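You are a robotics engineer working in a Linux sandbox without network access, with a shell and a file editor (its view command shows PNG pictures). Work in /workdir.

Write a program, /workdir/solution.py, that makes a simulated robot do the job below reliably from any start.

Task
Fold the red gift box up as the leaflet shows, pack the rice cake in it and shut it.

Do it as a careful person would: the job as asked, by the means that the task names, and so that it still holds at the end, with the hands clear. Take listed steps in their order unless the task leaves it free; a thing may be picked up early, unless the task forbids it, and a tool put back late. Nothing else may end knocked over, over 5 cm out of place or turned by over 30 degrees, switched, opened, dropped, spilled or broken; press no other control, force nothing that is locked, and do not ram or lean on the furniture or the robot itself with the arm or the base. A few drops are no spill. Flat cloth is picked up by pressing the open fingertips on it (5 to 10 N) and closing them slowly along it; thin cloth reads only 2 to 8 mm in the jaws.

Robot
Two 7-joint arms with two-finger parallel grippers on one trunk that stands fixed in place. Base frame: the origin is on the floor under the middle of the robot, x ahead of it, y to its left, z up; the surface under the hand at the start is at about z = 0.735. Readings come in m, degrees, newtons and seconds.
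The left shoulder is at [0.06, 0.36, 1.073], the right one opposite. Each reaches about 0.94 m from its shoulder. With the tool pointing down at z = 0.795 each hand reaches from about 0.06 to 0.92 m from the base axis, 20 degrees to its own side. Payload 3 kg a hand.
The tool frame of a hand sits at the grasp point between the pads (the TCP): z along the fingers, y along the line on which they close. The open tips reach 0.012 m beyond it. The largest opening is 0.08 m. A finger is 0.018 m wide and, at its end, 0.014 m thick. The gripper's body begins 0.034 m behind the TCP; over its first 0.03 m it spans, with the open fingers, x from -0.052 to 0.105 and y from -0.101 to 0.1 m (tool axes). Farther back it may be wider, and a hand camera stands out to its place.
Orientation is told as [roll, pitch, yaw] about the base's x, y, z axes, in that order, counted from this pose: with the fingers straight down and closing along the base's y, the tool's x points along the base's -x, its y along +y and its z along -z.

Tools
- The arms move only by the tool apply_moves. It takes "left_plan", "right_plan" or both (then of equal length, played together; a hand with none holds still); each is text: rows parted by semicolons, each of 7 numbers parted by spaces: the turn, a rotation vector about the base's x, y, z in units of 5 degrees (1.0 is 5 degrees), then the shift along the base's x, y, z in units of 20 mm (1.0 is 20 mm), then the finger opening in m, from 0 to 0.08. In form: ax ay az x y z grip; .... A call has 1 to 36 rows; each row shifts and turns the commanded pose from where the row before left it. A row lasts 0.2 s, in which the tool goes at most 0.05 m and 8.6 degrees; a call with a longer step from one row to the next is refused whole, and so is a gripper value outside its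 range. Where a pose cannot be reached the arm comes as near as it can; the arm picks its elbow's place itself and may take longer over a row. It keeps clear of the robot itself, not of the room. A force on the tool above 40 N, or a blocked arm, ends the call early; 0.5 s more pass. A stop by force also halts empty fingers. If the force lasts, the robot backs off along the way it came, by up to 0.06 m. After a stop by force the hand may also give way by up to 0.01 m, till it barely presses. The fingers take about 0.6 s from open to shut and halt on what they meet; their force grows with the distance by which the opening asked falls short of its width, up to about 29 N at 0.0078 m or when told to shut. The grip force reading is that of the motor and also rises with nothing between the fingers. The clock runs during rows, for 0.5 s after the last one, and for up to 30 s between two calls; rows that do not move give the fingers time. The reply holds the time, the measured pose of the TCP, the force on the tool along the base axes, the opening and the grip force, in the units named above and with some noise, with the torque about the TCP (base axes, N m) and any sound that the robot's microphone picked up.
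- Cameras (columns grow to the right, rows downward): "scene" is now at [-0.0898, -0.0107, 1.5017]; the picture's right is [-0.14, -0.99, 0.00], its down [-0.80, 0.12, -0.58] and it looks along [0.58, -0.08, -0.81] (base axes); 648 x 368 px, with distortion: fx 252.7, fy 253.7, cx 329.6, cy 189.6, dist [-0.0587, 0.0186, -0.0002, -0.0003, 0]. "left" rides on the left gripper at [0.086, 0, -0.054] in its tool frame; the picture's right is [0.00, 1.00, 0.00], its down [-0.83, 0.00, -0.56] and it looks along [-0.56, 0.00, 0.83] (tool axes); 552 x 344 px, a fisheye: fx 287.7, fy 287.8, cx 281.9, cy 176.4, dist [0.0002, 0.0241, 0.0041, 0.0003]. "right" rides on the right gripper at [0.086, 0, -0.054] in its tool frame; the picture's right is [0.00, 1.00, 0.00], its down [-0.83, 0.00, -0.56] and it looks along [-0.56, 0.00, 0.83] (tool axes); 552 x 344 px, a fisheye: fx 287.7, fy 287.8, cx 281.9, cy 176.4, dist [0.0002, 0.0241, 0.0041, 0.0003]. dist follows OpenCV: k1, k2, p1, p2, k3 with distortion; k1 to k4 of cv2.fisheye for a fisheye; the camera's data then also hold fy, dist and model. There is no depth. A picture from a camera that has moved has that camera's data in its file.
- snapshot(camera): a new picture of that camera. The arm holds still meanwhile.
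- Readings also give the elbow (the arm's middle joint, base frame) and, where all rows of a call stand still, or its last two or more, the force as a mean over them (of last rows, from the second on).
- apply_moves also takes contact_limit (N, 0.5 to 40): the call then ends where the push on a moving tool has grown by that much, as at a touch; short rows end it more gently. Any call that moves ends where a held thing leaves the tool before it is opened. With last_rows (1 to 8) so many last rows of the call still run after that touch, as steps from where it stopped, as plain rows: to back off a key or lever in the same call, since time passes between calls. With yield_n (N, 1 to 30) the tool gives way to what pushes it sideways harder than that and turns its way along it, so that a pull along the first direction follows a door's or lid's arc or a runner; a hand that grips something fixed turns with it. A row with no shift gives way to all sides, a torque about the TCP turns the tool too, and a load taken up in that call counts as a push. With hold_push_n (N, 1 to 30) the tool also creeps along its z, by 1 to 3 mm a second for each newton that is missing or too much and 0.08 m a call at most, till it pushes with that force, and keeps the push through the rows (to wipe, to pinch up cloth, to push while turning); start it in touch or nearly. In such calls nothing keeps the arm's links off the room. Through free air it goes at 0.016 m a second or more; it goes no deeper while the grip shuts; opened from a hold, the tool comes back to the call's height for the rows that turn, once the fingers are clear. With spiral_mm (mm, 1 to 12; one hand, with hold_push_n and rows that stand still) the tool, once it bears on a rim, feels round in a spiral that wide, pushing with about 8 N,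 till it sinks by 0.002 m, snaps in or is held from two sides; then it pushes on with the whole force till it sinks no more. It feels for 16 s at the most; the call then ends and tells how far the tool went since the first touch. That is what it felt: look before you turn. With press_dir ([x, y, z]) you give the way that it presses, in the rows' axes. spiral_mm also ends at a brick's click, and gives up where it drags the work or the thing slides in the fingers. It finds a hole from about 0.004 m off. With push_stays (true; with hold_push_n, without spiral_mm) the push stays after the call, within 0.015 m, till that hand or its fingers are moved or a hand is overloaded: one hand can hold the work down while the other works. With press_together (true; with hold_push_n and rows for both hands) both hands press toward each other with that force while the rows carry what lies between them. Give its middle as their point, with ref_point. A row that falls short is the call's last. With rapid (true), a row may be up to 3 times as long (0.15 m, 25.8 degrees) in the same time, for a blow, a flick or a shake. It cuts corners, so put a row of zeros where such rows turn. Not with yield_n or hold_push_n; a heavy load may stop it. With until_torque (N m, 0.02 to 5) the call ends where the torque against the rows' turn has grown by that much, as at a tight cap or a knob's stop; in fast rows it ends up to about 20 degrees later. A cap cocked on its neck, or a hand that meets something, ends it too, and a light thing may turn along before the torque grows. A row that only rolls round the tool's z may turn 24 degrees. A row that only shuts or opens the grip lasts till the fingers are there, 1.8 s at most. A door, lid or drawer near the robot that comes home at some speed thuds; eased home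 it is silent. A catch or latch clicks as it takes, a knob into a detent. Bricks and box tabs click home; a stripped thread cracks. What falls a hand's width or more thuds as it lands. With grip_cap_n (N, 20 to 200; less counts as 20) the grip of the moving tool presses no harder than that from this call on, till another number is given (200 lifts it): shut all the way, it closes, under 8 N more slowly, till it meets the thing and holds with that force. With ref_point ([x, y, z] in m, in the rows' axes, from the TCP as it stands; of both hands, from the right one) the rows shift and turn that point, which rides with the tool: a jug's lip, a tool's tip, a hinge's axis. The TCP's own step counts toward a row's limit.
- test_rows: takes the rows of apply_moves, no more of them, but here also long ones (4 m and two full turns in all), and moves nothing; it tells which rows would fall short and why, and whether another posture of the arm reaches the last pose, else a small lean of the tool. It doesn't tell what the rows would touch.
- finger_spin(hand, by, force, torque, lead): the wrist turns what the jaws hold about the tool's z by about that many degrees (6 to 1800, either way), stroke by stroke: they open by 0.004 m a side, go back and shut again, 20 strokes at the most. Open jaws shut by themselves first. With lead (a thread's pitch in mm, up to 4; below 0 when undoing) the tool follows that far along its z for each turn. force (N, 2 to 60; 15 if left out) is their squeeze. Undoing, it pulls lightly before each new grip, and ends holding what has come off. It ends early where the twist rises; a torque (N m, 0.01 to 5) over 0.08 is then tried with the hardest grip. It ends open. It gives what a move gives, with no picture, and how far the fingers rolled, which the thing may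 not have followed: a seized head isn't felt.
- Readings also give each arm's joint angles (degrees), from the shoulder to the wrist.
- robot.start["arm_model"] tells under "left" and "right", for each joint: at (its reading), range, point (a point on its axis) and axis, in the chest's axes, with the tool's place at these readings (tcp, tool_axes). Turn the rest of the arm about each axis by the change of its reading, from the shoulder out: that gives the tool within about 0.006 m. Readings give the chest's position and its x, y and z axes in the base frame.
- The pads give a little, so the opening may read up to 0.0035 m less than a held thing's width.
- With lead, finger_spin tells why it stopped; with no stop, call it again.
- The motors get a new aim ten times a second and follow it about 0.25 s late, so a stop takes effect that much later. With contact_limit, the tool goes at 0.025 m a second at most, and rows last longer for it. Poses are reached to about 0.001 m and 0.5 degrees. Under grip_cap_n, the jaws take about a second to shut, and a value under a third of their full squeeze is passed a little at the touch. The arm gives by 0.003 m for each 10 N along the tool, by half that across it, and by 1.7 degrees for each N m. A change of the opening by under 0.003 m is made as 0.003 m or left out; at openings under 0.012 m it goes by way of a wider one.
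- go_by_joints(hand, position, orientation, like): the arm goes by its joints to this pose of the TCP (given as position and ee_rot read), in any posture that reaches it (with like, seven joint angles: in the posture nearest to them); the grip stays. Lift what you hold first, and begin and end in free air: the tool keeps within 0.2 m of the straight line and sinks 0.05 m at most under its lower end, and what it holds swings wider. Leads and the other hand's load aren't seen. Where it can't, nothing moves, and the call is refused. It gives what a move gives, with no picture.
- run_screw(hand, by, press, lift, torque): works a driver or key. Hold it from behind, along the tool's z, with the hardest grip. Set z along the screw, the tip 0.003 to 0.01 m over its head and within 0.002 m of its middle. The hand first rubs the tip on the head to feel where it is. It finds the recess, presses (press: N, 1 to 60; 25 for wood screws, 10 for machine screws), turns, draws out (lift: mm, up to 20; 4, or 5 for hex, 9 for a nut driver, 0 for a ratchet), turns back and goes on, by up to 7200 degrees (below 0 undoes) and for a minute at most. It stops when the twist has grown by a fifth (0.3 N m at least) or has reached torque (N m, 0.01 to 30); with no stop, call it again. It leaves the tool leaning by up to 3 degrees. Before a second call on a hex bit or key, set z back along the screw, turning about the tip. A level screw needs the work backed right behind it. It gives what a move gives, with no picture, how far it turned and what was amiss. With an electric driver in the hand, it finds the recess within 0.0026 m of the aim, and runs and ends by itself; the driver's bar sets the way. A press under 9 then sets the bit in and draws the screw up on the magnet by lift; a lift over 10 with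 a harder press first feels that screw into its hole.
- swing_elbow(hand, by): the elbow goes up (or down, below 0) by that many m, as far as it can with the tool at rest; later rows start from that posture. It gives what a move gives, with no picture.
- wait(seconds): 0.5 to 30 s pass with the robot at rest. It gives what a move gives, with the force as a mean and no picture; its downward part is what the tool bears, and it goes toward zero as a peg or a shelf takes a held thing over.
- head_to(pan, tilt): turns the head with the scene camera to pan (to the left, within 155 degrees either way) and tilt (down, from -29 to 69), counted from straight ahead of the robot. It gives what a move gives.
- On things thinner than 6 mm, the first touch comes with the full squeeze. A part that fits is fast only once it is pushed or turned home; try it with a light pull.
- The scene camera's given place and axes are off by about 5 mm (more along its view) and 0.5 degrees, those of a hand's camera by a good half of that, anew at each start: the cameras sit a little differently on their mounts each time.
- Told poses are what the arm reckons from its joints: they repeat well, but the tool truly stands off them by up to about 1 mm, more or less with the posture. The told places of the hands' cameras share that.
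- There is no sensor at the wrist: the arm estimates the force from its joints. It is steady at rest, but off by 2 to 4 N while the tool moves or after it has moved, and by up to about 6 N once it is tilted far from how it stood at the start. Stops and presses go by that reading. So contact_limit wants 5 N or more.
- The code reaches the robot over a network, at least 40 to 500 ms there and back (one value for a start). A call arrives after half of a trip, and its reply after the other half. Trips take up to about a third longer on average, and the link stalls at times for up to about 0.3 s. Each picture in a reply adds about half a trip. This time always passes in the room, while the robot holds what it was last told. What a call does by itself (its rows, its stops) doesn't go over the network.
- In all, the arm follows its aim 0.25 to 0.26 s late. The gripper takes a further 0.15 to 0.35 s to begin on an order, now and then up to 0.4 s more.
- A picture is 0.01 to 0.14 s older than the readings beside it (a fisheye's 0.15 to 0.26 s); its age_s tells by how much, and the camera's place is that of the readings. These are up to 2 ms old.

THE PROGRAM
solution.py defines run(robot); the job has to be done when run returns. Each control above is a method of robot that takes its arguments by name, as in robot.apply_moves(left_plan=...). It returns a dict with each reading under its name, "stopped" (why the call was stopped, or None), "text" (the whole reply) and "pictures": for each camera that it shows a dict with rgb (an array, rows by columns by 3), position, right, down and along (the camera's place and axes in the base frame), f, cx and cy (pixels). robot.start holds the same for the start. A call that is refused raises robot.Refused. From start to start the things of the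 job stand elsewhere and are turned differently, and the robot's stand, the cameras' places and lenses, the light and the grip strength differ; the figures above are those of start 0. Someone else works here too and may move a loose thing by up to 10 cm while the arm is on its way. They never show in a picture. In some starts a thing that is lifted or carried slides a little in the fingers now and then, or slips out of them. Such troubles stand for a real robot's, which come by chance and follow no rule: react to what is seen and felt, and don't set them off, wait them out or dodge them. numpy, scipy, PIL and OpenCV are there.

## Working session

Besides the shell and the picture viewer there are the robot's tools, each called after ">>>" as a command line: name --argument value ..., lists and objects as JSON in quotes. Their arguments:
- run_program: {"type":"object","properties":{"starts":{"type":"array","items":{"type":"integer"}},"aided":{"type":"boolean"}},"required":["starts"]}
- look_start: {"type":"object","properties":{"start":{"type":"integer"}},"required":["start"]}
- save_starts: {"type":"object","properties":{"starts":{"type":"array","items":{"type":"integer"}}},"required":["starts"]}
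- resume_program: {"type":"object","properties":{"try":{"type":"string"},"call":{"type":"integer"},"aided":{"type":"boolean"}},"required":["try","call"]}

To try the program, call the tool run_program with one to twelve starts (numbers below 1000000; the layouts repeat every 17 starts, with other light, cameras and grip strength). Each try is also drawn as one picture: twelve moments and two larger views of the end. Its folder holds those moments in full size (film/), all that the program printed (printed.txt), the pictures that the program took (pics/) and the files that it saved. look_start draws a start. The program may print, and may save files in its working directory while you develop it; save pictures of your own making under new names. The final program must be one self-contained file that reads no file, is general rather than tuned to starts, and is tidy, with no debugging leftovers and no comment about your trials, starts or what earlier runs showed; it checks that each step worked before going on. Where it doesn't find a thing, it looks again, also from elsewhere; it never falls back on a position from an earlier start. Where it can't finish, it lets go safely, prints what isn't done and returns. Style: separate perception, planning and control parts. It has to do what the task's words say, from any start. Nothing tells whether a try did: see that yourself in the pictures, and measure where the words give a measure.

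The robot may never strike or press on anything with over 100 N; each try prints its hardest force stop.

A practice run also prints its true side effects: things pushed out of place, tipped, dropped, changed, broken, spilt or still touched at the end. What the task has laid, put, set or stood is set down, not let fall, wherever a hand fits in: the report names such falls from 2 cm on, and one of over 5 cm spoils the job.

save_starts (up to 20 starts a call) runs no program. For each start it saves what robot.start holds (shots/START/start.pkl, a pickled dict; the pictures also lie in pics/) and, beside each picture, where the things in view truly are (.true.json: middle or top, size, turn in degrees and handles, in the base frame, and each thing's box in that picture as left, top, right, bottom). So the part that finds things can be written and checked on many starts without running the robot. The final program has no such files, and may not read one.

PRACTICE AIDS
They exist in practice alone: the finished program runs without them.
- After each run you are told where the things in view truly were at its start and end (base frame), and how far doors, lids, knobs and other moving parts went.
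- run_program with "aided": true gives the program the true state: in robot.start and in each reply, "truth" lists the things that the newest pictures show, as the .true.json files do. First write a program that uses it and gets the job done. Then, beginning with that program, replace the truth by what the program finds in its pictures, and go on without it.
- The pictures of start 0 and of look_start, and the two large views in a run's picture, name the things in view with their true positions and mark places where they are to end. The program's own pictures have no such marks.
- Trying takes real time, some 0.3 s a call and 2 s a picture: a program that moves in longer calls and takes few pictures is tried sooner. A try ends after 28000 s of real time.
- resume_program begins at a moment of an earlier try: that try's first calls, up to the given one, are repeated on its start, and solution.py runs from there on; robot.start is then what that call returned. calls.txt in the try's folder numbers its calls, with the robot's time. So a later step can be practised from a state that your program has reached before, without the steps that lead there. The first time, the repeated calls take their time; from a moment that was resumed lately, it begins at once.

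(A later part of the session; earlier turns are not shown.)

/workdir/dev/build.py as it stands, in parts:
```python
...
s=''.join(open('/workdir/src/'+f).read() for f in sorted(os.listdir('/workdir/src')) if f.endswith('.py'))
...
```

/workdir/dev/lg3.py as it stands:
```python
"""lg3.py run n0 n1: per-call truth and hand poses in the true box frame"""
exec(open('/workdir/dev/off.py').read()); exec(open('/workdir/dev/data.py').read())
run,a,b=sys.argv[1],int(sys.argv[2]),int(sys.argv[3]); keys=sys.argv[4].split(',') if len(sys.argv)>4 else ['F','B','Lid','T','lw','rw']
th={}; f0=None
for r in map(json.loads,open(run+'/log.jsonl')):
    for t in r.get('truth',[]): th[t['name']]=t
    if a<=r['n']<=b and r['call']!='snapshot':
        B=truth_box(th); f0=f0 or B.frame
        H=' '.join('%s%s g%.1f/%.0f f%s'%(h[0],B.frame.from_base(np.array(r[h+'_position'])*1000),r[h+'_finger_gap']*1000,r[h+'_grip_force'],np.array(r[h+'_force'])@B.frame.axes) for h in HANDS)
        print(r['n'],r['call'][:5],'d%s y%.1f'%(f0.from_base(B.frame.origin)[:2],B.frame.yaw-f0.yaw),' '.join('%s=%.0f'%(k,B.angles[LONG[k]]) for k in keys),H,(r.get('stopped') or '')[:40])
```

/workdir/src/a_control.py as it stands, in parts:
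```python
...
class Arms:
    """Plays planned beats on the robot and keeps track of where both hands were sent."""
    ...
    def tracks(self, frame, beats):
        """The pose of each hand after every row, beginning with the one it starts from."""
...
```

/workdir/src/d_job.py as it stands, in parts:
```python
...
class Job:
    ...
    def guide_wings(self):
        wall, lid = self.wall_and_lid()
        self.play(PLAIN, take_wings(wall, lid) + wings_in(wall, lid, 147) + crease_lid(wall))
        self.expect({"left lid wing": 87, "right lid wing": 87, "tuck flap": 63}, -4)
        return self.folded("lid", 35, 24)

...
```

```bash
cd /workdir; for s in 630 631 633 629 639; do echo == $s; n=$(grep -E "take_wings" runs/092_start$s/out.txt | head -1 | cut -d' ' -f1); grep -E "^$((n-5)) |look $((n-2)) |look $((n-3)) |look $((n-1)) " runs/092_start$s/out.txt | cut -c1-200;  python3 dev/lg3.py runs/092_start$s $((n-6)) $n | cut -c1-200; done; sed -n '/^def wing_jaws/,/^def take_wings/p' src/c_plan.py
```

```text
== 630
231 leave_side~ t=442 d[1. 1.] y0 t0 |  | l[ 0.  1. -1.] g39.5/0 r[-1.  1.  1.] g40.0/0 
    look 234 1.1s guess[-1. -1. -0.] got[-0. -0.  0.]  
230 apply d[0. 0.] y0.0 F=90 B=90 Lid=-18 T=64 lw=75 rw=71 l[-25.  94.  54.] g9.5/28 f[ 1.  1. -1.] r[  -2. -245.  188.] g40.0/0 f[-3.  2.  2.] 
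231 apply d[0. 0.] y0.0 F=90 B=90 Lid=-18 T=64 lw=75 rw=71 l[ -0. 243. 188.] g39.5/0 f[ 0.  1. -1.] r[  -2. -245.  188.] g40.0/0 f[-1.  1.  1.] 
235 apply d[-5.  3.] y0.0 F=90 B=91 Lid=37 T=64 lw=116 rw=105 l[ 11.  75. 105.] g35.0/1 f[1. 4. 3.] r[ 11. -81. 105.] g35.0/0 f[-2. -2.  1.] 
236 apply d[-6. 12.] y1.0 F=90 B=91 Lid=23 T=64 lw=83 rw=84 l[ 38. 120. 154.] g34.5/0 f[-1.  1.  0.] r[  34. -145.  155.] g35.0/0 f[-1.  1.  1.] 
== 631
220 leave_side~ t=466 d[ 1. -0.] y-0 t0 |  cake[ -88. -143.   25.] y86 t83 | l[-1.  0.  0.] g40.5/0 r[ 1. -0.  1.] g39.8/0 
    look 223 0.9s guess[-1.  0.  0.] got[-0.  0.  0.]  
219 apply d[0. 0.] y0.0 F=90 B=90 Lid=-20 T=65 lw=75 rw=71 l[-26.  95.  54.] g9.4/42 f[ 0. -1.  0.] r[   0. -245.  187.] g39.8/0 f[2. 0. 1.] 
220 apply d[0. 0.] y0.0 F=90 B=90 Lid=-20 T=65 lw=75 rw=71 l[ -4. 244. 189.] g40.5/0 f[-1.  0.  0.] r[   0. -245.  188.] g39.8/0 f[ 1. -0.  1.] 
224 apply d[-12.   9.] y-1.0 F=90 B=91 Lid=29 T=64 lw=126 rw=91 l[ 18.  70. 105.] g35.1/2 f[-1.  4.  3.] r[ 21. -86. 105.] g34.9/0 f[ 2. -0.  2.] 
225 apply d[-35.  18.] y-3.0 F=90 B=91 Lid=4 T=64 lw=75 rw=71 l[ 62. 120. 154.] g34.9/0 f[-0.  1.  1.] r[  76. -147.  155.] g34.9/0 f[ 2. -0.  1.] 
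== 633
216 leave_side~ t=476 d[-0. -0.] y1 t0 |  | l[ 2. -0. -0.] g39.6/0 r[-1. -1.  2.] g39.8/0 
    look 219 1.1s guess[ 0.  0. -1.] got[ 0. -1. -1.]  
215 apply d[0. 0.] y0.0 F=90 B=90 Lid=-18 T=66 lw=73 rw=70 l[-23.  95.  54.] g9.6/32 f[ 2. -3. -0.] r[  -4. -245.  187.] g39.8/0 f[-2.  1.  2.] 
216 apply d[0. 0.] y0.0 F=90 B=90 Lid=-18 T=66 lw=73 rw=70 l[  4. 246. 188.] g39.6/0 f[ 2. -0. -0.] r[  -3. -244.  188.] g39.8/0 f[-1. -1.  2.] 
220 apply d[-7.  3.] y0.0 F=90 B=91 Lid=40 T=65 lw=121 rw=99 l[ 11.  73. 101.] g34.8/0 f[ 4. -1.  4.] r[ 11. -83. 100.] g34.8/0 f[-1. -3.  2.] 
221 apply d[-9. 10.] y1.0 F=90 B=91 Lid=23 T=65 lw=83 rw=82 l[ 44. 120. 154.] g34.6/0 f[ 2. -3. -2.] r[  38. -146.  154.] g34.8/0 f[-2. -1.  1.] 
== 629
    look 228 1.3s guess[-0. -1.  0.] got[ 0. -1.  0.]  
225 apply d[0. 0.] y0.0 F=90 B=90 Lid=-19 T=62 lw=74 rw=71 l[ -2. 244. 189.] g39.6/0 f[-1. -1. -0.] r[   1. -244.  187.] g39.9/0 f[-0. -2. -0.] 
229 swing d[0. 0.] y0.0 F=90 B=90 Lid=-19 T=62 lw=74 rw=71 l[ -2. 244. 188.] g39.6/0 f[-1.  0.  1.] r[   0. -244.  187.] g39.9/0 f[-0. -2. -1.] 
230 apply d[-4.  1.] y-1.0 F=90 B=91 Lid=36 T=62 lw=114 rw=108 l[ 11.  77. 104.] g35.0/1 f[-0. -0.  2.] r[ 13. -80. 104.] g35.2/0 f[ 0. -1.  1.] 
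231 apply d[-5.  5.] y0.0 F=90 B=91 Lid=31 T=62 lw=86 rw=86 l[ 38. 127. 153.] g34.6/0 f[-1.  0. -1.] r[  38. -139.  155.] g34.9/0 f[-1. -1. -0.] 
== 639
    look 218 1.1s guess[-2. -2. -0.] got[-1. -0. -0.]  
215 apply d[0. 0.] y0.0 F=90 B=90 Lid=-18 T=64 lw=73 rw=71 l[ -2. 243. 188.] g40.5/0 f[-2. -0.  1.] r[  -3. -246.  189.] g39.9/0 f[ 1. -0. -0.] 
219 swing d[0. 0.] y0.0 F=90 B=90 Lid=-18 T=64 lw=73 rw=71 l[ -2. 243. 188.] g40.5/0 f[-1.  0.  2.] r[  -3. -246.  189.] g39.9/0 f[2. 0. 1.] 
220 apply d[-9.  2.] y0.0 F=90 B=91 Lid=33 T=63 lw=115 rw=109 l[ 14.  77. 105.] g35.0/1 f[-0.  2.  1.] r[ 14. -79. 105.] g35.1/0 f[ 4. -0.  2.] 
221 apply d[-11.  -1.] y-1.0 F=90 B=91 Lid=32 T=63 lw=87 rw=87 l[ 39. 135. 155.] g34.8/0 f[-0. -0.  0.] r[  42. -130.  155.] g34.9/0 f[2. 0. 0.] 
def wing_jaws(wall, lid, outward=0.0):
    """Astride the lid's right edge: the outer fingertip presses the wing in, the inner one lies on the lid."""
    axes = turn("y", 0.45 * (90 - lid)) @ turn("z", -45) @ attitude(back=45)
    return pad(-1, on_lid(wall, lid, 58, 22, -84 - outward), axes, 35)


def take_wings(wall, lid):
```

```bash
cd /workdir; cat dev/build.py; ls dev; cat dev/spy.py
```

```text
"""build.py: plain solution.py.  build.py spy [ASSIST=0] [UNTIL=stage] [RUN=runs/x STAGE=n] [PATCH=file]: with the logging driver"""
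import sys,os,json,re
s=''.join(open('/workdir/src/'+f).read() for f in sorted(os.listdir('/workdir/src')) if f.endswith('.py'))
if len(sys.argv)>1:
    o=dict(a.split('=') for a in sys.argv[2:]); R=None
    if 'RUN' in o: R=[r for r in map(json.loads,open(o['RUN']+'/state.jsonl')) if r['stage']==int(o['STAGE'])][-1]; print('resume at call',R['n'])
    plans=[n for n in re.findall(r'^def (\w+)',open('/workdir/src/c_plan.py').read(),re.M) if n not in('scoop_front_edge',)]
    stages=re.findall(r'", job\.(\w+)\)',s)
    s+=(open(o['PATCH']).read() if 'PATCH' in o else '')+'\nRESUME=%r\nASSIST=%s\nUNTIL=%s\nPLANS=%r\nSTAGES=%r\n'%(R,o.get('ASSIST',1),o.get('UNTIL',9),plans,stages)+open('/workdir/dev/spy.py').read()
compile(s,'s','exec'); open('/workdir/solution.py','w').write(s)
a.png
a_control_old2.py
a_control_old3.py
a_control_old4.py
b.png
b.sh
build.py
c1.py
c2.py
c3.py
c4.py
c5.py
c6.py
c7.py
c_plan_old.py
c_plan_old2.py
c_plan_old3.py
c_plan_old4.py
c_plan_old5.py
data.py
e10.py
e11.py
e12.py
e13.py
e14.py
e15.py
e2.py
e3.py
e4.py
e5.py
e6.py
e7.py
e8.py
e9.py
ed.py
g1.py
g2.py
g3.py
g4.py
g5.py
g6.py
g7.py
g8.py
g9.py
g9a.py
go.py
h.sh
h1.py
h2.py
h3.py
h4.py
h5.py
job.py
k1.py
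k2.py
kin.py
kin2.py
kinrobot.py
l7.py
lg.py
lg2.py
lg3.py
lib.py
log.jsonl
lt.py
m1.png
m2.png
model.py
mont.py
o1.py
o1.txt
o2.py
o2.txt
off.py
p1.py
p2.py
p_esc.py
p_lid.py
pic.py
probe.py
q1.py
q2.py
r1.py
r10.py
r11.py
r12.py
r13.py
r2.py
r3.py
r4.py
r5.py
r6.py
r7.py
r8.py
r9.py
reach.py
real.py
rect.py
replay.py
s1.py
spy.py
src_bak1
src_bak2
src_bak3
src_bak4
src_bak5
src_bak6
src_bak7
st.py
sw.py
sw1.py
sw2.py
sw3.py
sw4.py
sync.py
t.sh
t1.py
t2.py
t3.py
t4.py
t9.sh
v1.py
v2.py
v3.py
v4.py
v5.py
v6.py
v7.py
v8.py
v9.py
w1.py
w2.py
w3.py
w4.py
w5.py
w6.py
wrap.py
x.py
x1.py
x10.py
x11.py
x12.py
x2.py
x3.py
x4.py
x5.py
x6.py
x7.py
x8.py
x9.py
y.py
z.png
zone.py

# ---- development driver ----
import json,traceback,time
say=print
def print(*a): open('out.txt','a').write(' '.join(map(str,a))+'\n'); (say(*a) if str(a[0]).startswith(('Try','Stop','The box','Trace')) else None)
np.set_printoptions(precision=0,suppress=True,linewidth=200)
LONG={'F':'front wall','B':'back wall','Lid':'lid','T':'tuck flap'}
for n_,w_ in (('l','left'),('r','right')):
    LONG.update({n_+'fe':w_+' front ear',n_+'be':w_+' back ear',n_+'w':w_+' lid wing',n_+'o':w_+' outer wall',n_+'t':w_+' wall top',n_+'i':w_+' inner wall'})
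SH={v:k for k,v in LONG.items()}
def dump(f,d): open(f,'a').write(json.dumps(d,default=lambda a:a.tolist() if hasattr(a,'tolist') else [a.origin,a.yaw])+'\n')
class Spy:
    def __init__(s,robot):
        s.robot=robot; s.start=robot.start; s.Refused=robot.Refused; s.n=RESUME['n'] if RESUME else 0; s.things={}; s.when={}; s.notes=[]; s.see(robot.start); s.was={}
    def see(s,r):
        for t in r.get('truth',[]): k=t['name'].replace('red gift box ',''); s.things[k]=t; s.when[k]=s.n
    def __getattr__(s,name):
        def call(**k):
            r=getattr(s.robot,name)(**k); s.n+=1; s.see(r); s.notes+=['HOP']*(name in('go_by_joints','swing_elbow'))
            for l in r['text'].split('\n') if name!='snapshot' else ():
                key=l.split(':')[0]
                if not(key.startswith(('left_','right_','chest','head','time_s','stopped','stops so')) or 'allow a turn' in key): s.notes.append(l[:160])
            if r.get('stopped'): s.notes.append('STOP '+r['stopped'][:110])
            dump('log.jsonl',{'n':s.n,'call':name,'args':k,**{k:v for k,v in r.items() if k not in('pictures','arm_model')}})
            return r
        return call
    def box(s):
        b=s.things['red gift box']; return Box(Frame((b['centre'][0]*1000,b['centre'][1]*1000,744),b['yaw']+90),{c:s.things.get(c,{'now':0})['now'] for c in CREASES})
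    def cake(s): c=s.things['rice cake']; return Cake(np.array(c['centre'])*1000,c['yaw'],0)
    def fresh(s,k): return s.when.get(k,-9)>s.n-3
    def cakeline(s):
        if 'rice cake' not in s.things or not JOB.board: return ''
        c=s.cake(); k=(tuple(np.round(c.centre)),round(c.yaw)); old,s.ck=s.__dict__.get('ck'),k
        return '' if k==old else ' cake%s y%.0f t%d'%(JOB.board.from_base(c.centre),(c.yaw-JOB.board.yaw+90)%180-90,s.things['rice cake']['tilt'])
    def line(s,f):
        if 'red gift box' not in s.things: return ''
        b=s.box(); A=b.angles; t=' '.join('%s=%.0f'%(SH[k],A[k]) for k in CREASES if abs(A[k]-s.was.get(k,0))>2); s.was={k:(v if abs(v-s.was.get(k,0))>2 else s.was.get(k,0)) for k,v in A.items()}
        return 'd%s y%.0f t%d | %s'%(f.from_base(b.frame.origin)[:2],b.frame.yaw-f.yaw,s.things['red gift box']['tilt'],t)
NAMES=[]
def named(n,f):
    def w(*a,**k):
        r=f(*a,**k)
        if isinstance(r,list) and r and isinstance(r[0],Beat): NAMES.append(n)
        return r
    return w
for n_ in PLANS: globals()[n_]=named(n_,globals()[n_])
play0=Arms.play
def play(s,f,beats,later=(),**k):
    name='+'.join(NAMES)+('~' if f.side<0 else ''); NAMES.clear(); SPY.notes=[]; err=''
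    try: play0(s,f,beats,later,**k)
    except Trouble as e: err=' TROUBLE '+str(e)[:160]; raise
    finally:
        R=s.reply; g=JOB.box.frame if JOB.box else GROUND
        print('%d %s t=%.0f %s | %s %s%s'%(SPY.n,name,R['time_s'],SPY.line(g)+SPY.cakeline(),' '.join('%s%s g%.1f/%.0f'%(h[0],np.array(R[h+'_force'])@g.axes,R[h+'_finger_gap']*1000,R[h+'_grip_force']) for h in HANDS),' '.join(SPY.notes),err))
Arms.play=play
def guarded(f,*a):
    try: return f(*a)
    except Exception: print(traceback.format_exc())
def berr(b,t): return np.r_[t.frame.from_base(b.frame.origin)[:2],b.frame.yaw-t.frame.yaw]
locate0,find_cake0,held0,inside0,calibrate0=locate_box,find_cake,cake_is_at,cake_is_inside,Eyes.calibrate
def locate_box(guess,views,changed,*a):
    t0=time.process_time(); b=guarded(locate0,guess,views,changed,*a); dt=time.process_time()-t0
    dump('looks.jsonl',{'n':SPY.n,'what':'box','guess':guess,'changed':changed,'more':a,'mounts':JOB.eyes.mounts,'got':b})
    if not SPY.things:
        print('    look',SPY.n,b and berr(b,guess),b and ' '.join('%s=%.0f'%(SH[c],b.angles[c]) for c in CREASES if c in changed or abs(b.angles[c]-guess.angles[c])>4)); return b
    t=SPY.box(); t=t._replace(angles={c:a if SPY.fresh(c) else (b or guess).angles[c] for c,a in t.angles.items()})
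    wrong=[c for c in CREASES if b and abs(b.angles[c]-t.angles[c])>(5 if SH[c] in('F','B','Lid') else 12)]
    helped=ASSIST and SPY.fresh('red gift box') and (not b or np.abs(berr(b,t)*[1,1,1.5]).max()>3.5 or any(c in changed or SH[c] in('F','B','Lid') for c in wrong))
    print('    look %d %.1fs guess%s got%s %s %s'%(SPY.n,dt,berr(guess,t),b and berr(b,t),' '.join('%s%+.0f'%(SH[c],b.angles[c]-t.angles[c]) for c in wrong),'ASSIST'*bool(helped)))
    return t if helped else b
def cake_report(what,c,limit,extra):
    dump('looks.jsonl',{'n':SPY.n,'what':what,'mounts':JOB.eyes.mounts,'got':c,**extra})
    if 'rice cake' not in SPY.things: print('   ',what,SPY.n,c and (c.centre,round(c.yaw))); return c
    t=SPY.cake(); e=c and np.r_[c.centre-t.centre,(c.yaw-t.yaw+90)%180-90]; helped=ASSIST and SPY.fresh('rice cake') and (not c or np.abs(e).max()>limit)
    print('   ',what,SPY.n,t.centre,'t%d'%SPY.things['rice cake']['tilt'],'err',e,'ASSIST'*bool(helped)); return t if helped else c
def find_cake(views,board,near,radius): return cake_report('cake',guarded(find_cake0,views,board,near,radius),8,{'board':board,'near':near,'radius':radius})
follow0,down0=follow_cake,lid_is_down
def follow_cake(views,board,cake): return cake_report('follow',guarded(follow0,views,board,cake),8,{'board':board,'before':cake})
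def lid_is_down(box,views):
    r=down0(box,views); print('    down',r); return r
def cake_is_at(views,c):
    f,sc=fit_cake(c,views); print('    held score %.0f'%sc,f.centre-c.centre); cake_report('held',f,99,{'at':c}); return guarded(held0,views,c)
def cake_is_inside(box,views):
    r=guarded(inside0,box,views); dump('looks.jsonl',{'n':SPY.n,'what':'inside','guess':box,'mounts':JOB.eyes.mounts,'got':bool(r)})
    if 'rice cake' not in SPY.things: print('    inside',r); return r
    p=SPY.box().frame.from_base(SPY.cake().centre); t=abs(p[0])<30 and abs(p[1])<30 and p[2]<32
    print('    inside',r,p,'ASSIST'*bool(ASSIST and t!=r)); return t if ASSIST else r
def calibrate(s,blank,views):
    b=calibrate0(s,blank,views); print('    calibrate',SPY.n,b and (berr(b,SPY.box()) if SPY.things else b.frame.origin),*[m*[1,1,1,570,570,570] for m in s.mounts.values()]); return b
Eyes.calibrate=calibrate
init0=Job.__init__
def init(s,robot):
    global JOB; JOB=s; init0(s,robot)
    if RESUME:
        s.box=Box(Frame(*RESUME['box'][0]),RESUME['box'][1]); s.board=Frame(*RESUME['board']); s.cake=Cake(np.array(RESUME['cake'][0]),*RESUME['cake'][1:])
        s.seen=s.box.angles; s.eyes.mounts={k:np.array(v) for k,v in RESUME['mounts'].items()}; s.arms.aim={h:Pose(np.array(p),np.array(R),g) for h,(p,R,g) in RESUME['aim'].items()}
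Job.__init__=init
def staged(i,name,f):
    def w(s):
        if RESUME and i<RESUME['stage'] or i>UNTIL: return
        dump('state.jsonl',{'n':SPY.n,'stage':i,'box':s.box,'board':s.board,'cake':s.cake,'mounts':s.eyes.mounts,'aim':s.arms.aim}); f(s)
    return w
for i_,n_ in enumerate(STAGES): setattr(Job,n_,staged(i_,n_,getattr(Job,n_)))
run0=run
def run(robot):
    global SPY; SPY=Spy(robot); guarded(run0,SPY)
```

```bash
cd /workdir; sed -n '/^class Arms/,$p' src/a_control.py
```

```text
class Arms:
    """Plays planned beats on the robot and keeps track of where both hands were sent."""

    def __init__(self, robot):
        self.robot, self.reply = robot, robot.start
        self.arm = {hand: Arm(robot.start, hand) for hand in HANDS}
        self.aim = {hand: self.measured(hand) for hand in HANDS}
        self.heard = ""

    def call(self, control, **arguments):
        try:
            self.reply = {**self.reply, **getattr(self.robot, control)(**arguments)}
        except self.robot.Refused as refusal:
            raise Trouble(str(refusal)) from refusal
        self.heard += self.reply["text"].partition("heard:")[2]
        return self.reply

    def measured(self, hand):
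        axes = Rotation.from_euler("xyz", self.reply[hand + "_ee_rot"], degrees=True).as_matrix() @ FINGERS_DOWN
        return Pose(np.array(self.reply[hand + "_position"]) * 1000, axes, float(np.clip(self.gap(hand), 0, 80)))

    def gap(self, hand):
        return self.reply[hand + "_finger_gap"] * 1000

    def grip(self, hand):
        return self.reply[hand + "_grip_force"]

    def pinches(self, hand):
        """Whether the jaws, told to shut, have card between them."""
        return self.aim[hand].gap == 0 and 1.5 < self.gap(hand) < 13

    def force(self, hand):
        return np.array(self.reply[hand + "_force"])

    def joints(self, hand):
        return np.radians([self.reply[hand + "_joint angles"]])

    def aimed(self, frame):
        return {hand: frame.pose_from_base(self.aim[frame.hand(hand)]) for hand in HANDS}

    def settle(self, hand):
        """Takes the pose of an unloaded hand as its aim, since the controller's aim drifts at stops and releases."""
        if np.linalg.norm(self.force(hand)) < 7:
            self.aim[hand] = self.measured(hand)._replace(gap=self.aim[hand].gap)

    def tracks(self, frame, beats):
        """The pose of each hand after every row, beginning with the one it starts from."""
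        tracks = {hand: [self.aim[hand]] for hand in HANDS}
        for step, least, ways, _ in beats:
            ways = {frame.hand(hand): map(frame.pose_to_base, way) for hand, way in ways.items()}
            ways = {hand: refined(hand, [tracks[hand][-1], *way]) for hand, way in ways.items()}
            marks = {hand: rows_along(way, step) for hand, way in ways.items()}
            count = max([least] + [int(np.ceil(mark[-1] - 0.01)) for mark in marks.values()])
            for hand, track in tracks.items():
                track += sample(hand, ways[hand], marks[hand], count) if hand in ways else [track[-1]] * count
        return tracks

    def play(self, frame, beats, later=(), **options):
        """Later beats are not played, but the elbows are placed to suit them too."""
        free = beats[0].free
        flight = len(self.tracks(frame, beats[:1])["left"]) if free and len(beats) + len(later) > 1 else 0
        hands = {frame.hand(hand) for each in (*beats, *later) for hand in each.ways}
        tracks = self.tracks(frame, [*beats, *later])
        whole = all([self.place_elbow(hand, tracks[hand], 1 if free else 0.3, flight) for hand in sorted(hands)])
        for hand in map(frame.hand, beats[0].ways if free else ()):
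            self.settle(hand)
        self.send(self.tracks(frame, beats if whole else beats[:1]), options)
        if not whole:
            tracks = self.tracks(frame, [*beats[1:], *later])
            for hand in sorted(hands):
                self.place_elbow(hand, tracks[hand], 1, 0)
            self.send(self.tracks(frame, beats[1:]), options)

    def place_elbow(self, hand, track, enough, flight):
        """Swings the elbow, with the tool at rest, to where the arm follows the track best.

        Tells whether that will do, or another swing is due after the first poses of the track, the flight.
        """
        arm, joints = self.arm[hand], self.joints(hand)
        if track[-1] is track[0] or arm.swivel(joints)[0] < 4 or arm.follow(joints, track[1:])[1][0] >= enough:
            return True
        postures = arm.swings(track[0], joints)[0]
        ease, whole = arm.follow(postures, track)[1], True
        if flight and ease.max() < 1:
            landed, first = arm.follow(postures, track[:flight])
            second = arm.follow(arm.swings(track[flight - 1], landed).reshape(-1, 7), track[flight - 1:])[1]
            in_two = np.minimum(first, second.reshape(len(postures), -1).max(1))
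            if in_two.max() > ease.max() + 0.2:
                ease, whole = in_two, False
        rise = arm.forward(postures)[0][:, 3, 2] - arm.forward(joints)[0][0, 3, 2]
        best = np.argmax(np.minimum(ease, 1.8) + 0.2 * (np.abs(rise) < 1) - arm.swivel(postures) / 400)
        if abs(rise[best]) >= 1:
            self.call("swing_elbow", hand=hand, by=float(rise[best]) / 1000)
            self.settle(hand)
        return whole

    def send(self, tracks, options):
        """Sends the tracks as rows.

        Card that gives way in the jaws is reported as a thing lost, and a hand that presses may be stopped by a jolt:
        the rows go on after the first kind of stop, and twice after the second.
        """
        jolts = 0
        while len(tracks["left"]) > 1:
            parts = {hand: track[:CALL_ROWS + 1] for hand, track in tracks.items()}
            moving = [hand for hand, part in parts.items() if part[-1] is not part[0]] or HANDS
            plans = {hand + "_plan": ";".join(map(row_text, parts[hand], parts[hand][1:])) for hand in moving}
            self.call("apply_moves", **plans, **options)
            stop = self.reply["stopped"] or ""
            self.aim = {hand: part[-1] for hand, part in parts.items()}
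            if not stop and "out of reach" not in self.reply["text"]:
                tracks = {hand: track[CALL_ROWS:] for hand, track in tracks.items()}
                continue
            rows = min([len(parts["left"]) - 1] + [int(row) for row in re.findall(r"row (\d+)", stop)])
            for hand in HANDS if stop else moving:
                self.aim[hand] = self.measured(hand)._replace(gap=parts[hand][rows].gap)
            jolts += "held thing left" not in stop
            if not stop or jolts > 2 or "contact_limit" in options:
                raise Trouble(stop or "a hand fell short")
            tracks = self.rest_of(tracks, rows, moving)

    def rest_of(self, tracks, rows, moving):
        """The tracks from where the hands were stopped, which may be a little before the end of so many rows."""
        def distance(row):
            return sum(np.linalg.norm(tracks[hand][row].point - self.aim[hand].point) for hand in moving).round()
        reached = min(range(rows, 0, -1), key=distance)
        return {hand: [*(blend(hand, self.aim[hand], track[reached], share) for share in (0, 1 / 3, 2 / 3)),
                       *track[reached:]] for hand, track in tracks.items()}

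    def is_cramped(self, hand):
        """Whether the elbow has turned inward, or the shoulder or the wrist has flipped."""
        joints = self.joints(hand)
        return self.arm[hand].swivel(joints)[0] < 6 or min(joints[0, 1], joints[0, 5]) < 0

    def spread_elbow(self, hand, pose):
        """Goes to the pose with the elbow outward, where the arms keep clear of each other."""
        arm, angles = self.arm[hand], Rotation.from_matrix(pose.axes @ FINGERS_DOWN).as_euler("xyz", degrees=True)
        with contextlib.suppress(Trouble):
            if abs(arm.swivel(self.joints(hand))[0]) > 15:
                self.call("swing_elbow", hand=hand, by=0.3)
            self.call("go_by_joints", hand=hand, position=list(pose.point / 1000), orientation=list(angles),
                      like=list(np.degrees(arm.elbow_out(pose)[0])))
        self.settle(hand)
```

```bash
cd /workdir; cp -r src dev/src_bak8; cat dev/w2.py; cat dev/ed.py; cat dev/off.py | head -30; cat dev/pic.py | head -30
```

```text
"""w2.py pattern starts [overrides]: replays all box looks in a chain, with a new calibration"""
import sys; _a=sys.argv[1:]; sys.argv[1:]=[]
exec(open('/workdir/dev/v7.py').read())
HELD=1.2
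if len(_a)>2: exec(_a[2])
ALL=load_looks(_a[0]); rows=[]; np.set_printoptions(precision=1,suppress=True,linewidth=200)
for s in _a[1].split(','):
    L=[x for x in ALL if x.s==s]; run=L[0].run; P=pics(run); out=open(run+'/out.txt').read()
    n=int(re.search(r'calibrate (\d+)',out)[1]); ns=[k for k in sorted(P) if k<=n][-6:]; E=Eyes(None); V=[View(picture(P[k]),E.mounts[P[k][:-4].split('_')[-1]]) for k in ns]
    blank=E.calibrate(find_blank(V),V); assert blank
    helped={int(m) for m in re.findall(r'look (\d+).*ASSIST',out)}
    used=mine=None; print(s,'cal',err(blank,looks(run)[0][2]),end=' ')
    for x in L:
        x.mounts=E.mounts; g=x.guess; before=FLAT
        if used:
            before=mine.angles; A={c:mine.angles[c] if abs(g.angles[c]-used.angles[c])<1e-6 else g.angles[c] for c in CREASES}
            g=Box(g.frame if x.label=='carry' else Frame(g.frame.origin+mine.frame.origin-used.frame.origin,g.frame.yaw+mine.frame.yaw-used.frame.yaw),A)
        t0=time.process_time(); b=locate_box(g,x.views(),x.changed,before,HELD if any(1.5<x.reply[h+'_finger_gap']*1000<13 and x.reply[h+'_grip_force']>8 for h in HANDS) else 3); dt=time.process_time()-t0
        t,bad=errs(x,b)
        if x.label=='park~' and b and lid_is_down(b,x.views())!=(x.true.angles['lid']>80): print('SHUT WRONG',s,x.n)
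        if x.label=='park~' and x.true.angles['lid']<80 or x.label=='draw_back' and s in('0','7','15'): used=mine=x.true; continue
        if bad: print(s,x.n,x.label[:20],[S2[c] for c in x.changed],'got',t,'| guess',errs(x,g)[0])
        if b: rows.append([*err(b,x.true),*[b.angles[c]-x.true.angles[c] for c in('front wall','back wall','lid')],max([b.angles[c]-x.true.angles[c] for c in x.changed]+[0],key=abs),dt])
        used=x.got if x.n not in helped else x.true._replace(angles={c:a if c in x.fresh else (x.got or x.guess).angles[c] for c,a in x.true.angles.items()})
        if not used: used=x.guess
        mine=b or g
r=np.array(rows); print(len(r),'mean',r.mean(0),'rms',np.sqrt((r**2).mean(0)),'max',np.abs(r).max(0))
def sub(f,a,b):
    f={'a':'a_control.py','b':'b_perception.py','c':'c_plan.py','d':'d_job.py'}[f]
    s=open('/workdir/src/'+f).read(); assert s.count(a)==1,(f,a,s.count(a)); open('/workdir/src/'+f,'w').write(s.replace(a,b))
import sys,time,pickle,os; sys.path.insert(0,'/workdir/dev')
from model import Model,LONG
import numpy as np
np.set_printoptions(precision=0,suppress=True,linewidth=200)
for f in sorted(os.listdir('/workdir/src')):
    if f.endswith('.py'): exec(compile(open('/workdir/src/'+f).read(),f,'exec'))
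SH={'red gift box '+v:k for k,v in LONG.items()}
def truth_frame(reply):
    b=[t for t in reply['truth'] if t['name']=='red gift box'][0]
    return Frame((b['centre'][0]*1000,b['centre'][1]*1000,744),b['yaw']+90)
def angles(reply): return {SH[t['name']]:t['now'] for t in reply['truth'] if t['name'] in SH}
class T:
    def __init__(s,start,verbose=True,**kw):
        s.r=Model(start,**kw); s.a=Arms(s.r); s.f0=s.f=truth_frame(s.a.reply); s.pics=[]; s.verbose=verbose; s.start=start; s.flags={}; s.tot={}; s.errs=''
        def wrap(am):
            def w(**k):
                r=am(**k)
                for k,v in s.r.log.items(): s.acc[k]=(min if k[0]=='!' and 'reach' not in k else max)(s.acc.get(k,v),v)
                return r
            return w
        s.r.apply_moves=wrap(s.r.apply_moves); s.r.go_by_joints=wrap(s.r.go_by_joints); s.r.swing_elbow=wrap(s.r.swing_elbow); s.acc={}
    def now(s,f): return s.a.aimed(f)
    def angles(s): return angles(s.a.reply)
    def cake(s): return [t for t in s.a.reply['truth'] if t['name']=='rice cake'][0]
    def loc(s): s.f=truth_frame(s.a.reply)
    def do(s,plan,*args,side=1,film=None,views=((90,8),(35,35)),each=False,**kw):
        f=s.f.mirrored(side); beats=plan(s.now(f),*args) if 'now' in plan.__code__.co_varnames[:1] else plan(*args)
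        cuts=list(range(len(beats)+1)) if each is True else [0,*(each or []),len(beats)]
        for i,j in zip(cuts,cuts[1:]):
            bs=beats[i:j]
"""map a call number of a spy run to its picture files"""
import json,glob
def pics(run):
    files=sorted(f for f in glob.glob(run+'/pics/*.png') if '/000_' not in f); k=0; out={}
    for r in map(json.loads,open(run+'/log.jsonl')):
        if r['call']=='snapshot' and k<len(files): out[r['n']]=files[k]; k+=1
    return out
```

```bash
cd /workdir; cat > dev/p_slow.py <<'EOF'

CALL_ROWS = 2
EOF
python3 dev/build.py spy ASSIST=0 RUN=runs/092_start633 STAGE=8 PATCH=dev/p_slow.py; grep -n "CALL_ROWS" src/*.py | head; tail -3 runs/092_start633/calls.txt
```

```text
resume at call 219
src/a_control.py:77:ROW_TURN, CALL_ROWS = 8.3, 36
src/a_control.py:341:            parts = {hand: track[:CALL_ROWS + 1] for hand, track in tracks.items()}
src/a_control.py:348:                tracks = {hand: track[CALL_ROWS:] for hand, track in tracks.items()}
246 543.0 s snapshot
247 543.6 s snapshot
248 544.1 s snapshot
```

>>> resume_program --try "runs/092_start633" --call 219 --aided true

```text
start 633: the program ran to its end; ended at 633 s after 121 calls; force stops 0; side effects: none; picture: runs/093_start633/film.png
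truly, at the start (base frame, m): red gift box middle [0.376, -0.14, 0.745], turned -86.0 degrees; rice cake middle [0.486, 0.136, 0.765], turned -11.0 degrees; red gift box inside top [0.38, -0.14, 0.747], turned -86.0 degrees; red gift box right back ear middle [0.457, -0.25, 0.745], turned to 0.0 degrees (shut 90.0, open 0.0); red gift box right lid wing middle [0.532, -0.239, 0.745], turned to 0.0 degrees (shut 90.0, open 0.0); red gift box right outer wall middle [0.383, -0.268, 0.745], turned to 0.0 degrees (shut 90.0, open 0.0); red gift box right wall top middle [0.385, -0.301, 0.745], turned to -0.0 degrees (shut 90.0, open 0.0); red gift box right inner wall middle [0.387, -0.333, 0.745], turned to -0.0 degrees (shut 90.0, open 0.0); red gift box back wall middle [0.452, -0.136, 0.745], turned to -0.0 degrees (shut 90.0, open 0.0); red gift box lid middle [0.526, -0.131, 0.745], turned to -0.0 degrees (shut 90.0, open 0.0); gift box work board middle [0.56, -0.129, 0.739], turned -86.0 degrees; red gift box tuck flap middle [0.596, -0.127, 0.745], turned to -0.0 degrees (shut 90.0, open 0.0); red gift box right front ear middle [0.308, -0.26, 0.745], turned to -0.0 degrees (shut 90.0, open 0.0); gift box leaflet middle [0.739, -0.118, 0.877], turned -86.0 degrees; red gift box front wall middle [0.3, -0.145, 0.745], turned to 0.0 degrees (shut 90.0, open 0.0); red gift box left lid wing middle [0.519, -0.023, 0.745], turned to 0.0 degrees (shut 90.0, open 0.0)
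truly, at the end (base frame, m): red gift box left wall top middle [0.461, -0.12, 0.805], turned to 83.1 degrees (shut 90.0, open 0.0); red gift box right wall top middle [0.446, -0.31, 0.804], turned to 89.0 degrees (shut 90.0, open 0.0); red gift box left outer wall middle [0.461, -0.117, 0.775], turned to 89.6 degrees (shut 90.0, open 0.0); red gift box right outer wall middle [0.446, -0.313, 0.775], turned to 89.5 degrees (shut 90.0, open 0.0); red gift box left inner wall middle [0.461, -0.124, 0.777], turned to 96.1 degrees (shut 90.0, open 0.0); red gift box right inner wall middle [0.446, -0.306, 0.776], turned to 90.3 degrees (shut 90.0, open 0.0); gift box work board middle [0.56, -0.129, 0.739], turned -86.0 degrees; red gift box lid middle [0.455, -0.215, 0.803], turned to 91.5 degrees (shut 90.0, open 0.0); red gift box front wall middle [0.407, -0.211, 0.775], turned to 89.5 degrees (shut 90.0, open 0.0); gift box leaflet middle [0.739, -0.118, 0.877], turned -86.0 degrees
truly, parts that move: red gift box right back ear turns from 90 (shut) to 0 (open) degrees: 0 at the start, -0.1 to 89.8 on the way, 89.4 at the end; red gift box right lid wing turns from 90 (shut) to 0 (open) degrees: 0 at the start, -1.3 to 113.8 on the way, 88.9 at the end; red gift box right outer wall turns from 90 (shut) to 0 (open) degrees: 0 at the start, 0 to 90.4 on the way, 89.5 at the end; red gift box right wall top turns from 90 (shut) to 0 (open) degrees: -0 at the start, -0 to 92.4 on the way, 89 at the end; red gift box right inner wall turns from 90 (shut) to 0 (open) degrees: -0 at the start, -0 to 109.5 on the way, 90.3 at the end; red gift box back wall turns from 90 (shut) to 0 (open) degrees: -0 at the start, -0 to 97.8 on the way, 89.8 at the end; red gift box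 lid turns from 90 (shut) to 0 (open) degrees: -0 at the start, -51.9 to 91.5 on the way, 91.5 at the end; red gift box tuck flap turns from 90 (shut) to 0 (open) degrees: -0 at the start, -1.5 to 132.4 on the way, 88 at the end
The box is folded, packed and shut.
```

```bash
cd /workdir; cat runs/093_start633/out.txt | cut -c1-200; python3 dev/lg3.py runs/093_start633 220 256 B,Lid,T,lw,rw| cut -c1-170
```

```text
245 take_wings+wings_in+crease_lid t=514 d[-11.  -3.] y1 t0 | B=90 Lid=32 T=65 lfe=89 lbe=89 lw=87 lo=90 lt=83 li=96 rfe=89 rbe=89 rw=86 ro=90 rt=89 ri=90 cake[-107.  -79.   25.] y82 t96 | l[-0. -4. -
    look 248 1.2s guess[ 7.  3. -1.] got[-0.  0. -0.]  
260 hold_wall_top~ t=533 d[4. 0.] y2 t0 | F=90 Lid=41 cake[-103.  -79.   25.] y84 t96 | l[ 0. -1. -0.] g34.6/0 r[-3. -1. 19.] g39.8/0 
    look 263 0.4s guess[-1. -0. -2.] got[-0.  1. -1.]  
300 take_ridge+lower_lid+tuck_in+press_lid~ t=585 d[ 2. -0.] y-0 t0 | Lid=91 T=88 lw=89 rw=89 cake[-101.  -79.   25.] y83 t96 | l[ 1. -2.  1.] g31.2/0 r[ 3. -1. 18.] g39.2/0 STOP stopped in row 2 (lef
303 park t=589 d[ 1. -1.] y-1 t0 |  cake[-102.  -79.   25.] y83 t96 | l[ 1. -1. -1.] g31.2/0 r[-1. -0.  1.] g39.8/0 
307 park~ t=596 d[ 1. -1.] y-1 t0 |  | l[ 1. -4.  2.] g40.0/0 r[-1. -1.  2.] g39.8/0 
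    look 310 0.9s guess[-1.  0.  1.] got[ 0. -1.  0.]  
    down True
329 press_lid_home~ t=621 d[-0.  1.] y-0 t0 |  | l[ 2. -1. -2.] g0.0/25 r[1. 0. 1.] g39.8/0 
330 park t=622 d[-0.  1.] y-0 t0 |  | l[ 2. -1. -2.] g0.0/25 r[0. 1. 1.] g39.8/0 
334 park~ t=628 d[-0.  1.] y-0 t0 |  | l[ 1. -4. -1.] g40.0/0 r[-1. -0.  0.] g39.8/0 
    look 337 1.0s guess[ 0. -1.  0.] got[ 1. -1.  0.]  
    down True
The box is folded, packed and shut.
220 apply d[0. 0.] y0.0 B=0 Lid=0 T=66 lw=73 rw=70 l[ 15. 230. 184.] g34.6/0 f[-0. -0.  0.] r[   8. -230.  185.] g34.8/0 f[-1. -1.  1.] 
221 apply d[0. 0.] y0.0 B=0 Lid=0 T=66 lw=73 rw=70 l[ 26. 215. 181.] g34.6/0 f[-1. -3.  2.] r[  20. -215.  181.] g34.8/0 f[-0. -2.  2.] 
222 apply d[0. 0.] y0.0 B=0 Lid=0 T=66 lw=73 rw=70 l[ 36. 199. 178.] g34.6/0 f[ 1. -3. -3.] r[  32. -200.  178.] g34.8/0 f[-1. -2.  1.] 
223 apply d[0. 0.] y0.0 B=0 Lid=0 T=66 lw=73 rw=70 l[ 47. 184. 174.] g34.6/0 f[ 2. -2.  1.] r[  42. -185.  174.] g34.8/0 f[-1. -1.  2.] 
224 apply d[0. 0.] y0.0 B=0 Lid=0 T=66 lw=73 rw=70 l[ 58. 168. 171.] g34.6/0 f[-0. -3. -0.] r[  54. -171.  170.] g34.8/0 f[-1. -2.  2.] 
225 apply d[0. 0.] y0.0 B=0 Lid=-18 T=66 lw=73 rw=70 l[ 69. 153. 168.] g34.6/0 f[ 1. -2.  0.] r[  66. -157.  167.] g34.8/0 f[-1. -2.  2.] 
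226 apply d[0. 0.] y0.0 B=0 Lid=-18 T=66 lw=73 rw=70 l[ 79. 139. 165.] g34.6/0 f[ 1. -2. -1.] r[  77. -142.  164.] g34.8/0 f[-3. -1.  0.] 
227 apply d[0. 0.] y0.0 B=0 Lid=-18 T=66 lw=73 rw=70 l[ 91. 124. 160.] g34.6/0 f[ 0. -4. -1.] r[  89. -127.  161.] g34.8/0 f[-2. -2.  1.] 
228 apply d[0. 0.] y0.0 B=0 Lid=-17 T=65 lw=73 rw=70 l[ 71. 107. 140.] g34.6/0 f[ 2. -3.  0.] r[  69. -110.  139.] g34.8/0 f[-3. -2.  2.] 
229 apply d[0. 0.] y0.0 B=0 Lid=-12 T=65 lw=73 rw=70 l[ 61.  94. 128.] g34.6/0 f[ 2. -2. -1.] r[ 60. -98. 129.] g34.8/0 f[-3. -1.  0.] 
230 apply d[0. 0.] y0.0 B=90 Lid=-12 T=65 lw=88 rw=80 l[ 61.  87. 129.] g34.6/0 f[ 2. -2. -0.] r[ 60. -91. 129.] g34.8/1 f[-2. -2. -0.] 
231 apply d[0. 0.] y0.0 B=90 Lid=-13 T=65 lw=105 rw=101 l[ 60.  80. 129.] g34.8/0 f[ 0. -1. -1.] r[ 60. -83. 129.] g34.8/0 f[-3. -2.  2.] 
232 apply d[-1. -0.] y0.0 B=90 Lid=-9 T=65 lw=114 rw=105 l[ 55.  77. 129.] g34.8/0 f[ 0. -1. -2.] r[ 56. -80. 129.] g34.8/0 f[-1. -3. -0.] 
233 apply d[-4. -0.] y1.0 B=90 Lid=-1 T=65 lw=114 rw=105 l[ 48.  77. 127.] g34.8/0 f[ 1. -3.  1.] r[ 46. -81. 127.] g35.0/1 f[-2. -2.  1.] 
234 apply d[-5. -0.] y1.0 B=90 Lid=8 T=65 lw=113 rw=106 l[ 37.  77. 123.] g34.8/1 f[ 2.  0. -1.] r[ 35. -80. 123.] g35.2/1 f[-0. -3.  3.] 
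235 apply d[-6. -1.] y0.0 B=90 Lid=18 T=65 lw=111 rw=108 l[ 27.  78. 117.] g34.8/1 f[ 3. -0.  1.] r[ 27. -79. 117.] g35.0/0 f[-2. -4.  1.] 
236 apply d[-8. -1.] y1.0 B=90 Lid=27 T=65 lw=111 rw=110 l[ 20.  78. 110.] g34.8/1 f[ 0. -2. -1.] r[ 19. -79. 110.] g35.2/2 f[-1. -2.  2.] 
237 apply d[-9. -1.] y1.0 B=90 Lid=38 T=65 lw=112 rw=111 l[ 15.  78. 100.] g34.8/1 f[ 1. -1.  0.] r[ 12. -78. 101.] g35.2/2 f[ 1. -2.  5.] 
238 apply d[-9. -1.] y1.0 B=90 Lid=51 T=65 lw=113 rw=114 l[ 9. 78. 90.] g34.8/1 f[ 2. -1.  1.] r[  7. -78.  90.] g35.2/1 f[-0. -2.  2.] 
239 apply d[-10.  -2.] y0.0 B=90 Lid=51 T=65 lw=88 rw=88 l[ 9. 91. 90.] g34.6/0 f[ 1. -3. -1.] r[  9. -89.  90.] g35.2/1 f[1. 1. 3.] 
240 apply d[-10.  -3.] y0.0 B=90 Lid=56 T=65 lw=88 rw=88 l[  7. 102.  86.] g34.8/0 f[ 1. -5.  1.] r[  7. -97.  86.] g35.2/1 f[-1.  0.  2.] 
241 apply d[-11.  -4.] y0.0 B=90 Lid=73 T=65 lw=89 rw=89 l[  3. 107.  77.] g34.6/0 f[ 2. -2.  0.] r[   4. -100.   78.] g35.6/2 f[1. 2. 6.] 
242 apply d[-11.  -4.] y0.0 B=90 Lid=67 T=65 lw=88 rw=88 l[  5. 107.  80.] g34.6/0 f[-1. -1. -1.] r[   5. -101.   80.] g35.2/1 f[-1.  0.  3.] 
243 apply d[-11.  -4.] y0.0 B=90 Lid=39 T=65 lw=88 rw=88 l[ 16. 107.  97.] g34.6/0 f[ 2. -2. -2.] r[  15. -100.   97.] g34.8/0 f[-2. -1.  1.] 
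244 apply d[-11.  -4.] y0.0 B=90 Lid=32 T=65 lw=87 rw=86 l[ 32. 107. 109.] g34.6/0 f[ 2. -2. -2.] r[  31. -101.  109.] g34.8/0 f[-1.  1. -1.] 
245 apply d[-11.  -4.] y0.0 B=90 Lid=32 T=65 lw=87 rw=86 l[ 43. 136. 155.] g34.6/0 f[-0. -4. -1.] r[  42. -131.  154.] g34.8/0 f[-2. -1.  0.] 
249 apply d[-11.  -4.] y0.0 B=91 Lid=32 T=65 lw=87 rw=86 l[ 43. 136. 155.] g34.6/0 f[ 1. -6. -1.] r[  37. -130.  150.] g39.8/0 f[-1. -1.  1.] 
250 apply d[-11.  -4.] y0.0 B=91 Lid=32 T=65 lw=87 rw=86 l[ 43. 136. 155.] g34.6/0 f[-0. -5. -1.] r[  30. -129.  144.] g39.8/0 f[-1. -1.  2.] 
251 apply d[-11.  -4.] y0.0 B=91 Lid=32 T=65 lw=87 rw=86 l[ 43. 136. 155.] g34.6/0 f[ 1. -4.  0.] r[  24. -129.  139.] g39.8/0 f[-1.  0.  2.] 
252 apply d[-11.  -4.] y0.0 B=91 Lid=32 T=65 lw=87 rw=86 l[ 43. 136. 155.] g34.6/0 f[ 0. -4.  1.] r[  17. -128.  134.] g39.8/0 f[-1. -0.  2.] 
253 apply d[-11.  -4.] y0.0 B=91 Lid=32 T=65 lw=87 rw=86 l[ 43. 136. 155.] g34.6/0 f[ 2. -4.  0.] r[  12. -127.  130.] g39.8/0 f[-1. -0.  1.] 
254 apply d[-11.  -4.] y0.0 B=91 Lid=32 T=65 lw=87 rw=86 l[ 43. 135. 155.] g34.6/0 f[ 1. -2.  1.] r[   5. -128.  124.] g39.8/0 f[-2.  0.  1.] 
255 apply d[-11.  -4.] y0.0 B=91 Lid=32 T=65 lw=87 rw=86 l[ 43. 136. 154.] g34.6/0 f[ 1. -3.  1.] r[  -1. -127.  119.] g39.8/0 f[-0. -1.  1.] 
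256 apply d[-11.  -4.] y0.0 B=91 Lid=32 T=65 lw=87 rw=86 l[ 44. 136. 154.] g34.6/0 f[ 2. -4.  0.] r[  -7. -126.  114.] g39.8/0 f[-0.  1. -0.] 
```

```bash
cd /workdir; cat > dev/p_slow.py <<'EOF'

send0 = Arms.send
def send(s, tracks, options):
    global CALL_ROWS
    CALL_ROWS = 36
    send0(s, {h: t[:37] for h, t in tracks.items()}, options)
    CALL_ROWS = 1
    send0(s, {h: t[36:] for h, t in tracks.items()}, options)
Arms.send = send
Job.shut_lid = lambda s: s.guide_wings()
EOF
python3 dev/build.py spy ASSIST=0 RUN=runs/092_start633 STAGE=8 PATCH=dev/p_slow.py
```

```text
resume at call 219
```

>>> resume_program --try "runs/092_start633" --call 219 --aided true

```text
start 633: the program ran to its end; ended at 506 s after 20 calls; force stops 0; side effects: none; picture: runs/094_start633/film.png
truly, at the start (base frame, m): red gift box middle [0.376, -0.14, 0.745], turned -86.0 degrees; rice cake middle [0.486, 0.136, 0.765], turned -11.0 degrees; red gift box inside top [0.38, -0.14, 0.747], turned -86.0 degrees; red gift box right back ear middle [0.457, -0.25, 0.745], turned to 0.0 degrees (shut 90.0, open 0.0); red gift box right lid wing middle [0.532, -0.239, 0.745], turned to 0.0 degrees (shut 90.0, open 0.0); red gift box right outer wall middle [0.383, -0.268, 0.745], turned to 0.0 degrees (shut 90.0, open 0.0); red gift box right wall top middle [0.385, -0.301, 0.745], turned to -0.0 degrees (shut 90.0, open 0.0); red gift box right inner wall middle [0.387, -0.333, 0.745], turned to -0.0 degrees (shut 90.0, open 0.0); red gift box back wall middle [0.452, -0.136, 0.745], turned to -0.0 degrees (shut 90.0, open 0.0); red gift box lid middle [0.526, -0.131, 0.745], turned to -0.0 degrees (shut 90.0, open 0.0); gift box work board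 middle [0.56, -0.129, 0.739], turned -86.0 degrees; red gift box tuck flap middle [0.596, -0.127, 0.745], turned to -0.0 degrees (shut 90.0, open 0.0); red gift box right front ear middle [0.308, -0.26, 0.745], turned to -0.0 degrees (shut 90.0, open 0.0); gift box leaflet middle [0.739, -0.118, 0.877], turned -86.0 degrees; red gift box front wall middle [0.3, -0.145, 0.745], turned to 0.0 degrees (shut 90.0, open 0.0); red gift box left lid wing middle [0.519, -0.023, 0.745], turned to 0.0 degrees (shut 90.0, open 0.0)
truly, at the end (base frame, m): red gift box middle [0.451, -0.217, 0.745], turned -95.0 degrees; rice cake middle [0.459, -0.217, 0.769], turned 85.0 degrees; red gift box inside top [0.455, -0.217, 0.747], turned -95.0 degrees; red gift box right lid wing middle [0.443, -0.304, 0.823], turned to 87.8 degrees (shut 90.0, open 0.0); red gift box left lid wing middle [0.458, -0.129, 0.823], turned to 87.8 degrees (shut 90.0, open 0.0); red gift box right wall top middle [0.443, -0.312, 0.804], turned to 89.0 degrees (shut 90.0, open 0.0); red gift box left wall top middle [0.46, -0.122, 0.805], turned to 82.9 degrees (shut 90.0, open 0.0); red gift box right outer wall middle [0.443, -0.315, 0.775], turned to 89.5 degrees (shut 90.0, open 0.0); red gift box right inner wall middle [0.444, -0.308, 0.776], turned to 90.3 degrees (shut 90.0, open 0.0); red gift box left outer wall middle [0.46, -0.119, 0.775], turned to 89.6 degrees (shut 90.0, open 0.0); red gift box left inner wall middle [0.459, -0.126, 0.777], turned to 96.3 degrees (shut 90.0, open 0.0); red gift box lid middle [0.466, -0.218, 0.837], turned to 41.5 degrees (shut 90.0, open 0.0); red gift box tuck flap middle [0.411, -0.213, 0.864], turned to 60.3 degrees (shut 90.0, open 0.0); gift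 box work board middle [0.56, -0.129, 0.739], turned -86.0 degrees; red gift box back wall middle [0.497, -0.221, 0.775], turned to 91.2 degrees (shut 90.0, open 0.0); red gift box front wall middle [0.405, -0.213, 0.775], turned to 89.9 degrees (shut 90.0, open 0.0)
truly, parts that move: red gift box right back ear turns from 90 (shut) to 0 (open) degrees: 0 at the start, 0 to 0 on the way, 0 at the end; red gift box right lid wing turns from 90 (shut) to 0 (open) degrees: 0 at the start, 0 to 113.6 on the way, 87.8 at the end; red gift box right outer wall turns from 90 (shut) to 0 (open) degrees: 0 at the start, 0 to 89.5 on the way, 89.5 at the end; red gift box right wall top turns from 90 (shut) to 0 (open) degrees: -0 at the start, -0 to 89 on the way, 89 at the end; red gift box right inner wall turns from 90 (shut) to 0 (open) degrees: -0 at the start, -0 to 90.3 on the way, 90.3 at the end; red gift box back wall turns from 90 (shut) to 0 (open) degrees: -0 at the start, -0 to 91.3 on the way, 91.2 at the end; red gift box lid turns from 90 (shut) to 0 (open) degrees: -0 at the start, -17.8 to 83.4 on the way, 41.5 at the end; red gift box tuck flap turns from 90 (shut) to 0 (open) degrees: -0 at the start, -0 to 65.5 on the way, 60.3 at the end
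The box is folded, packed and shut.
```

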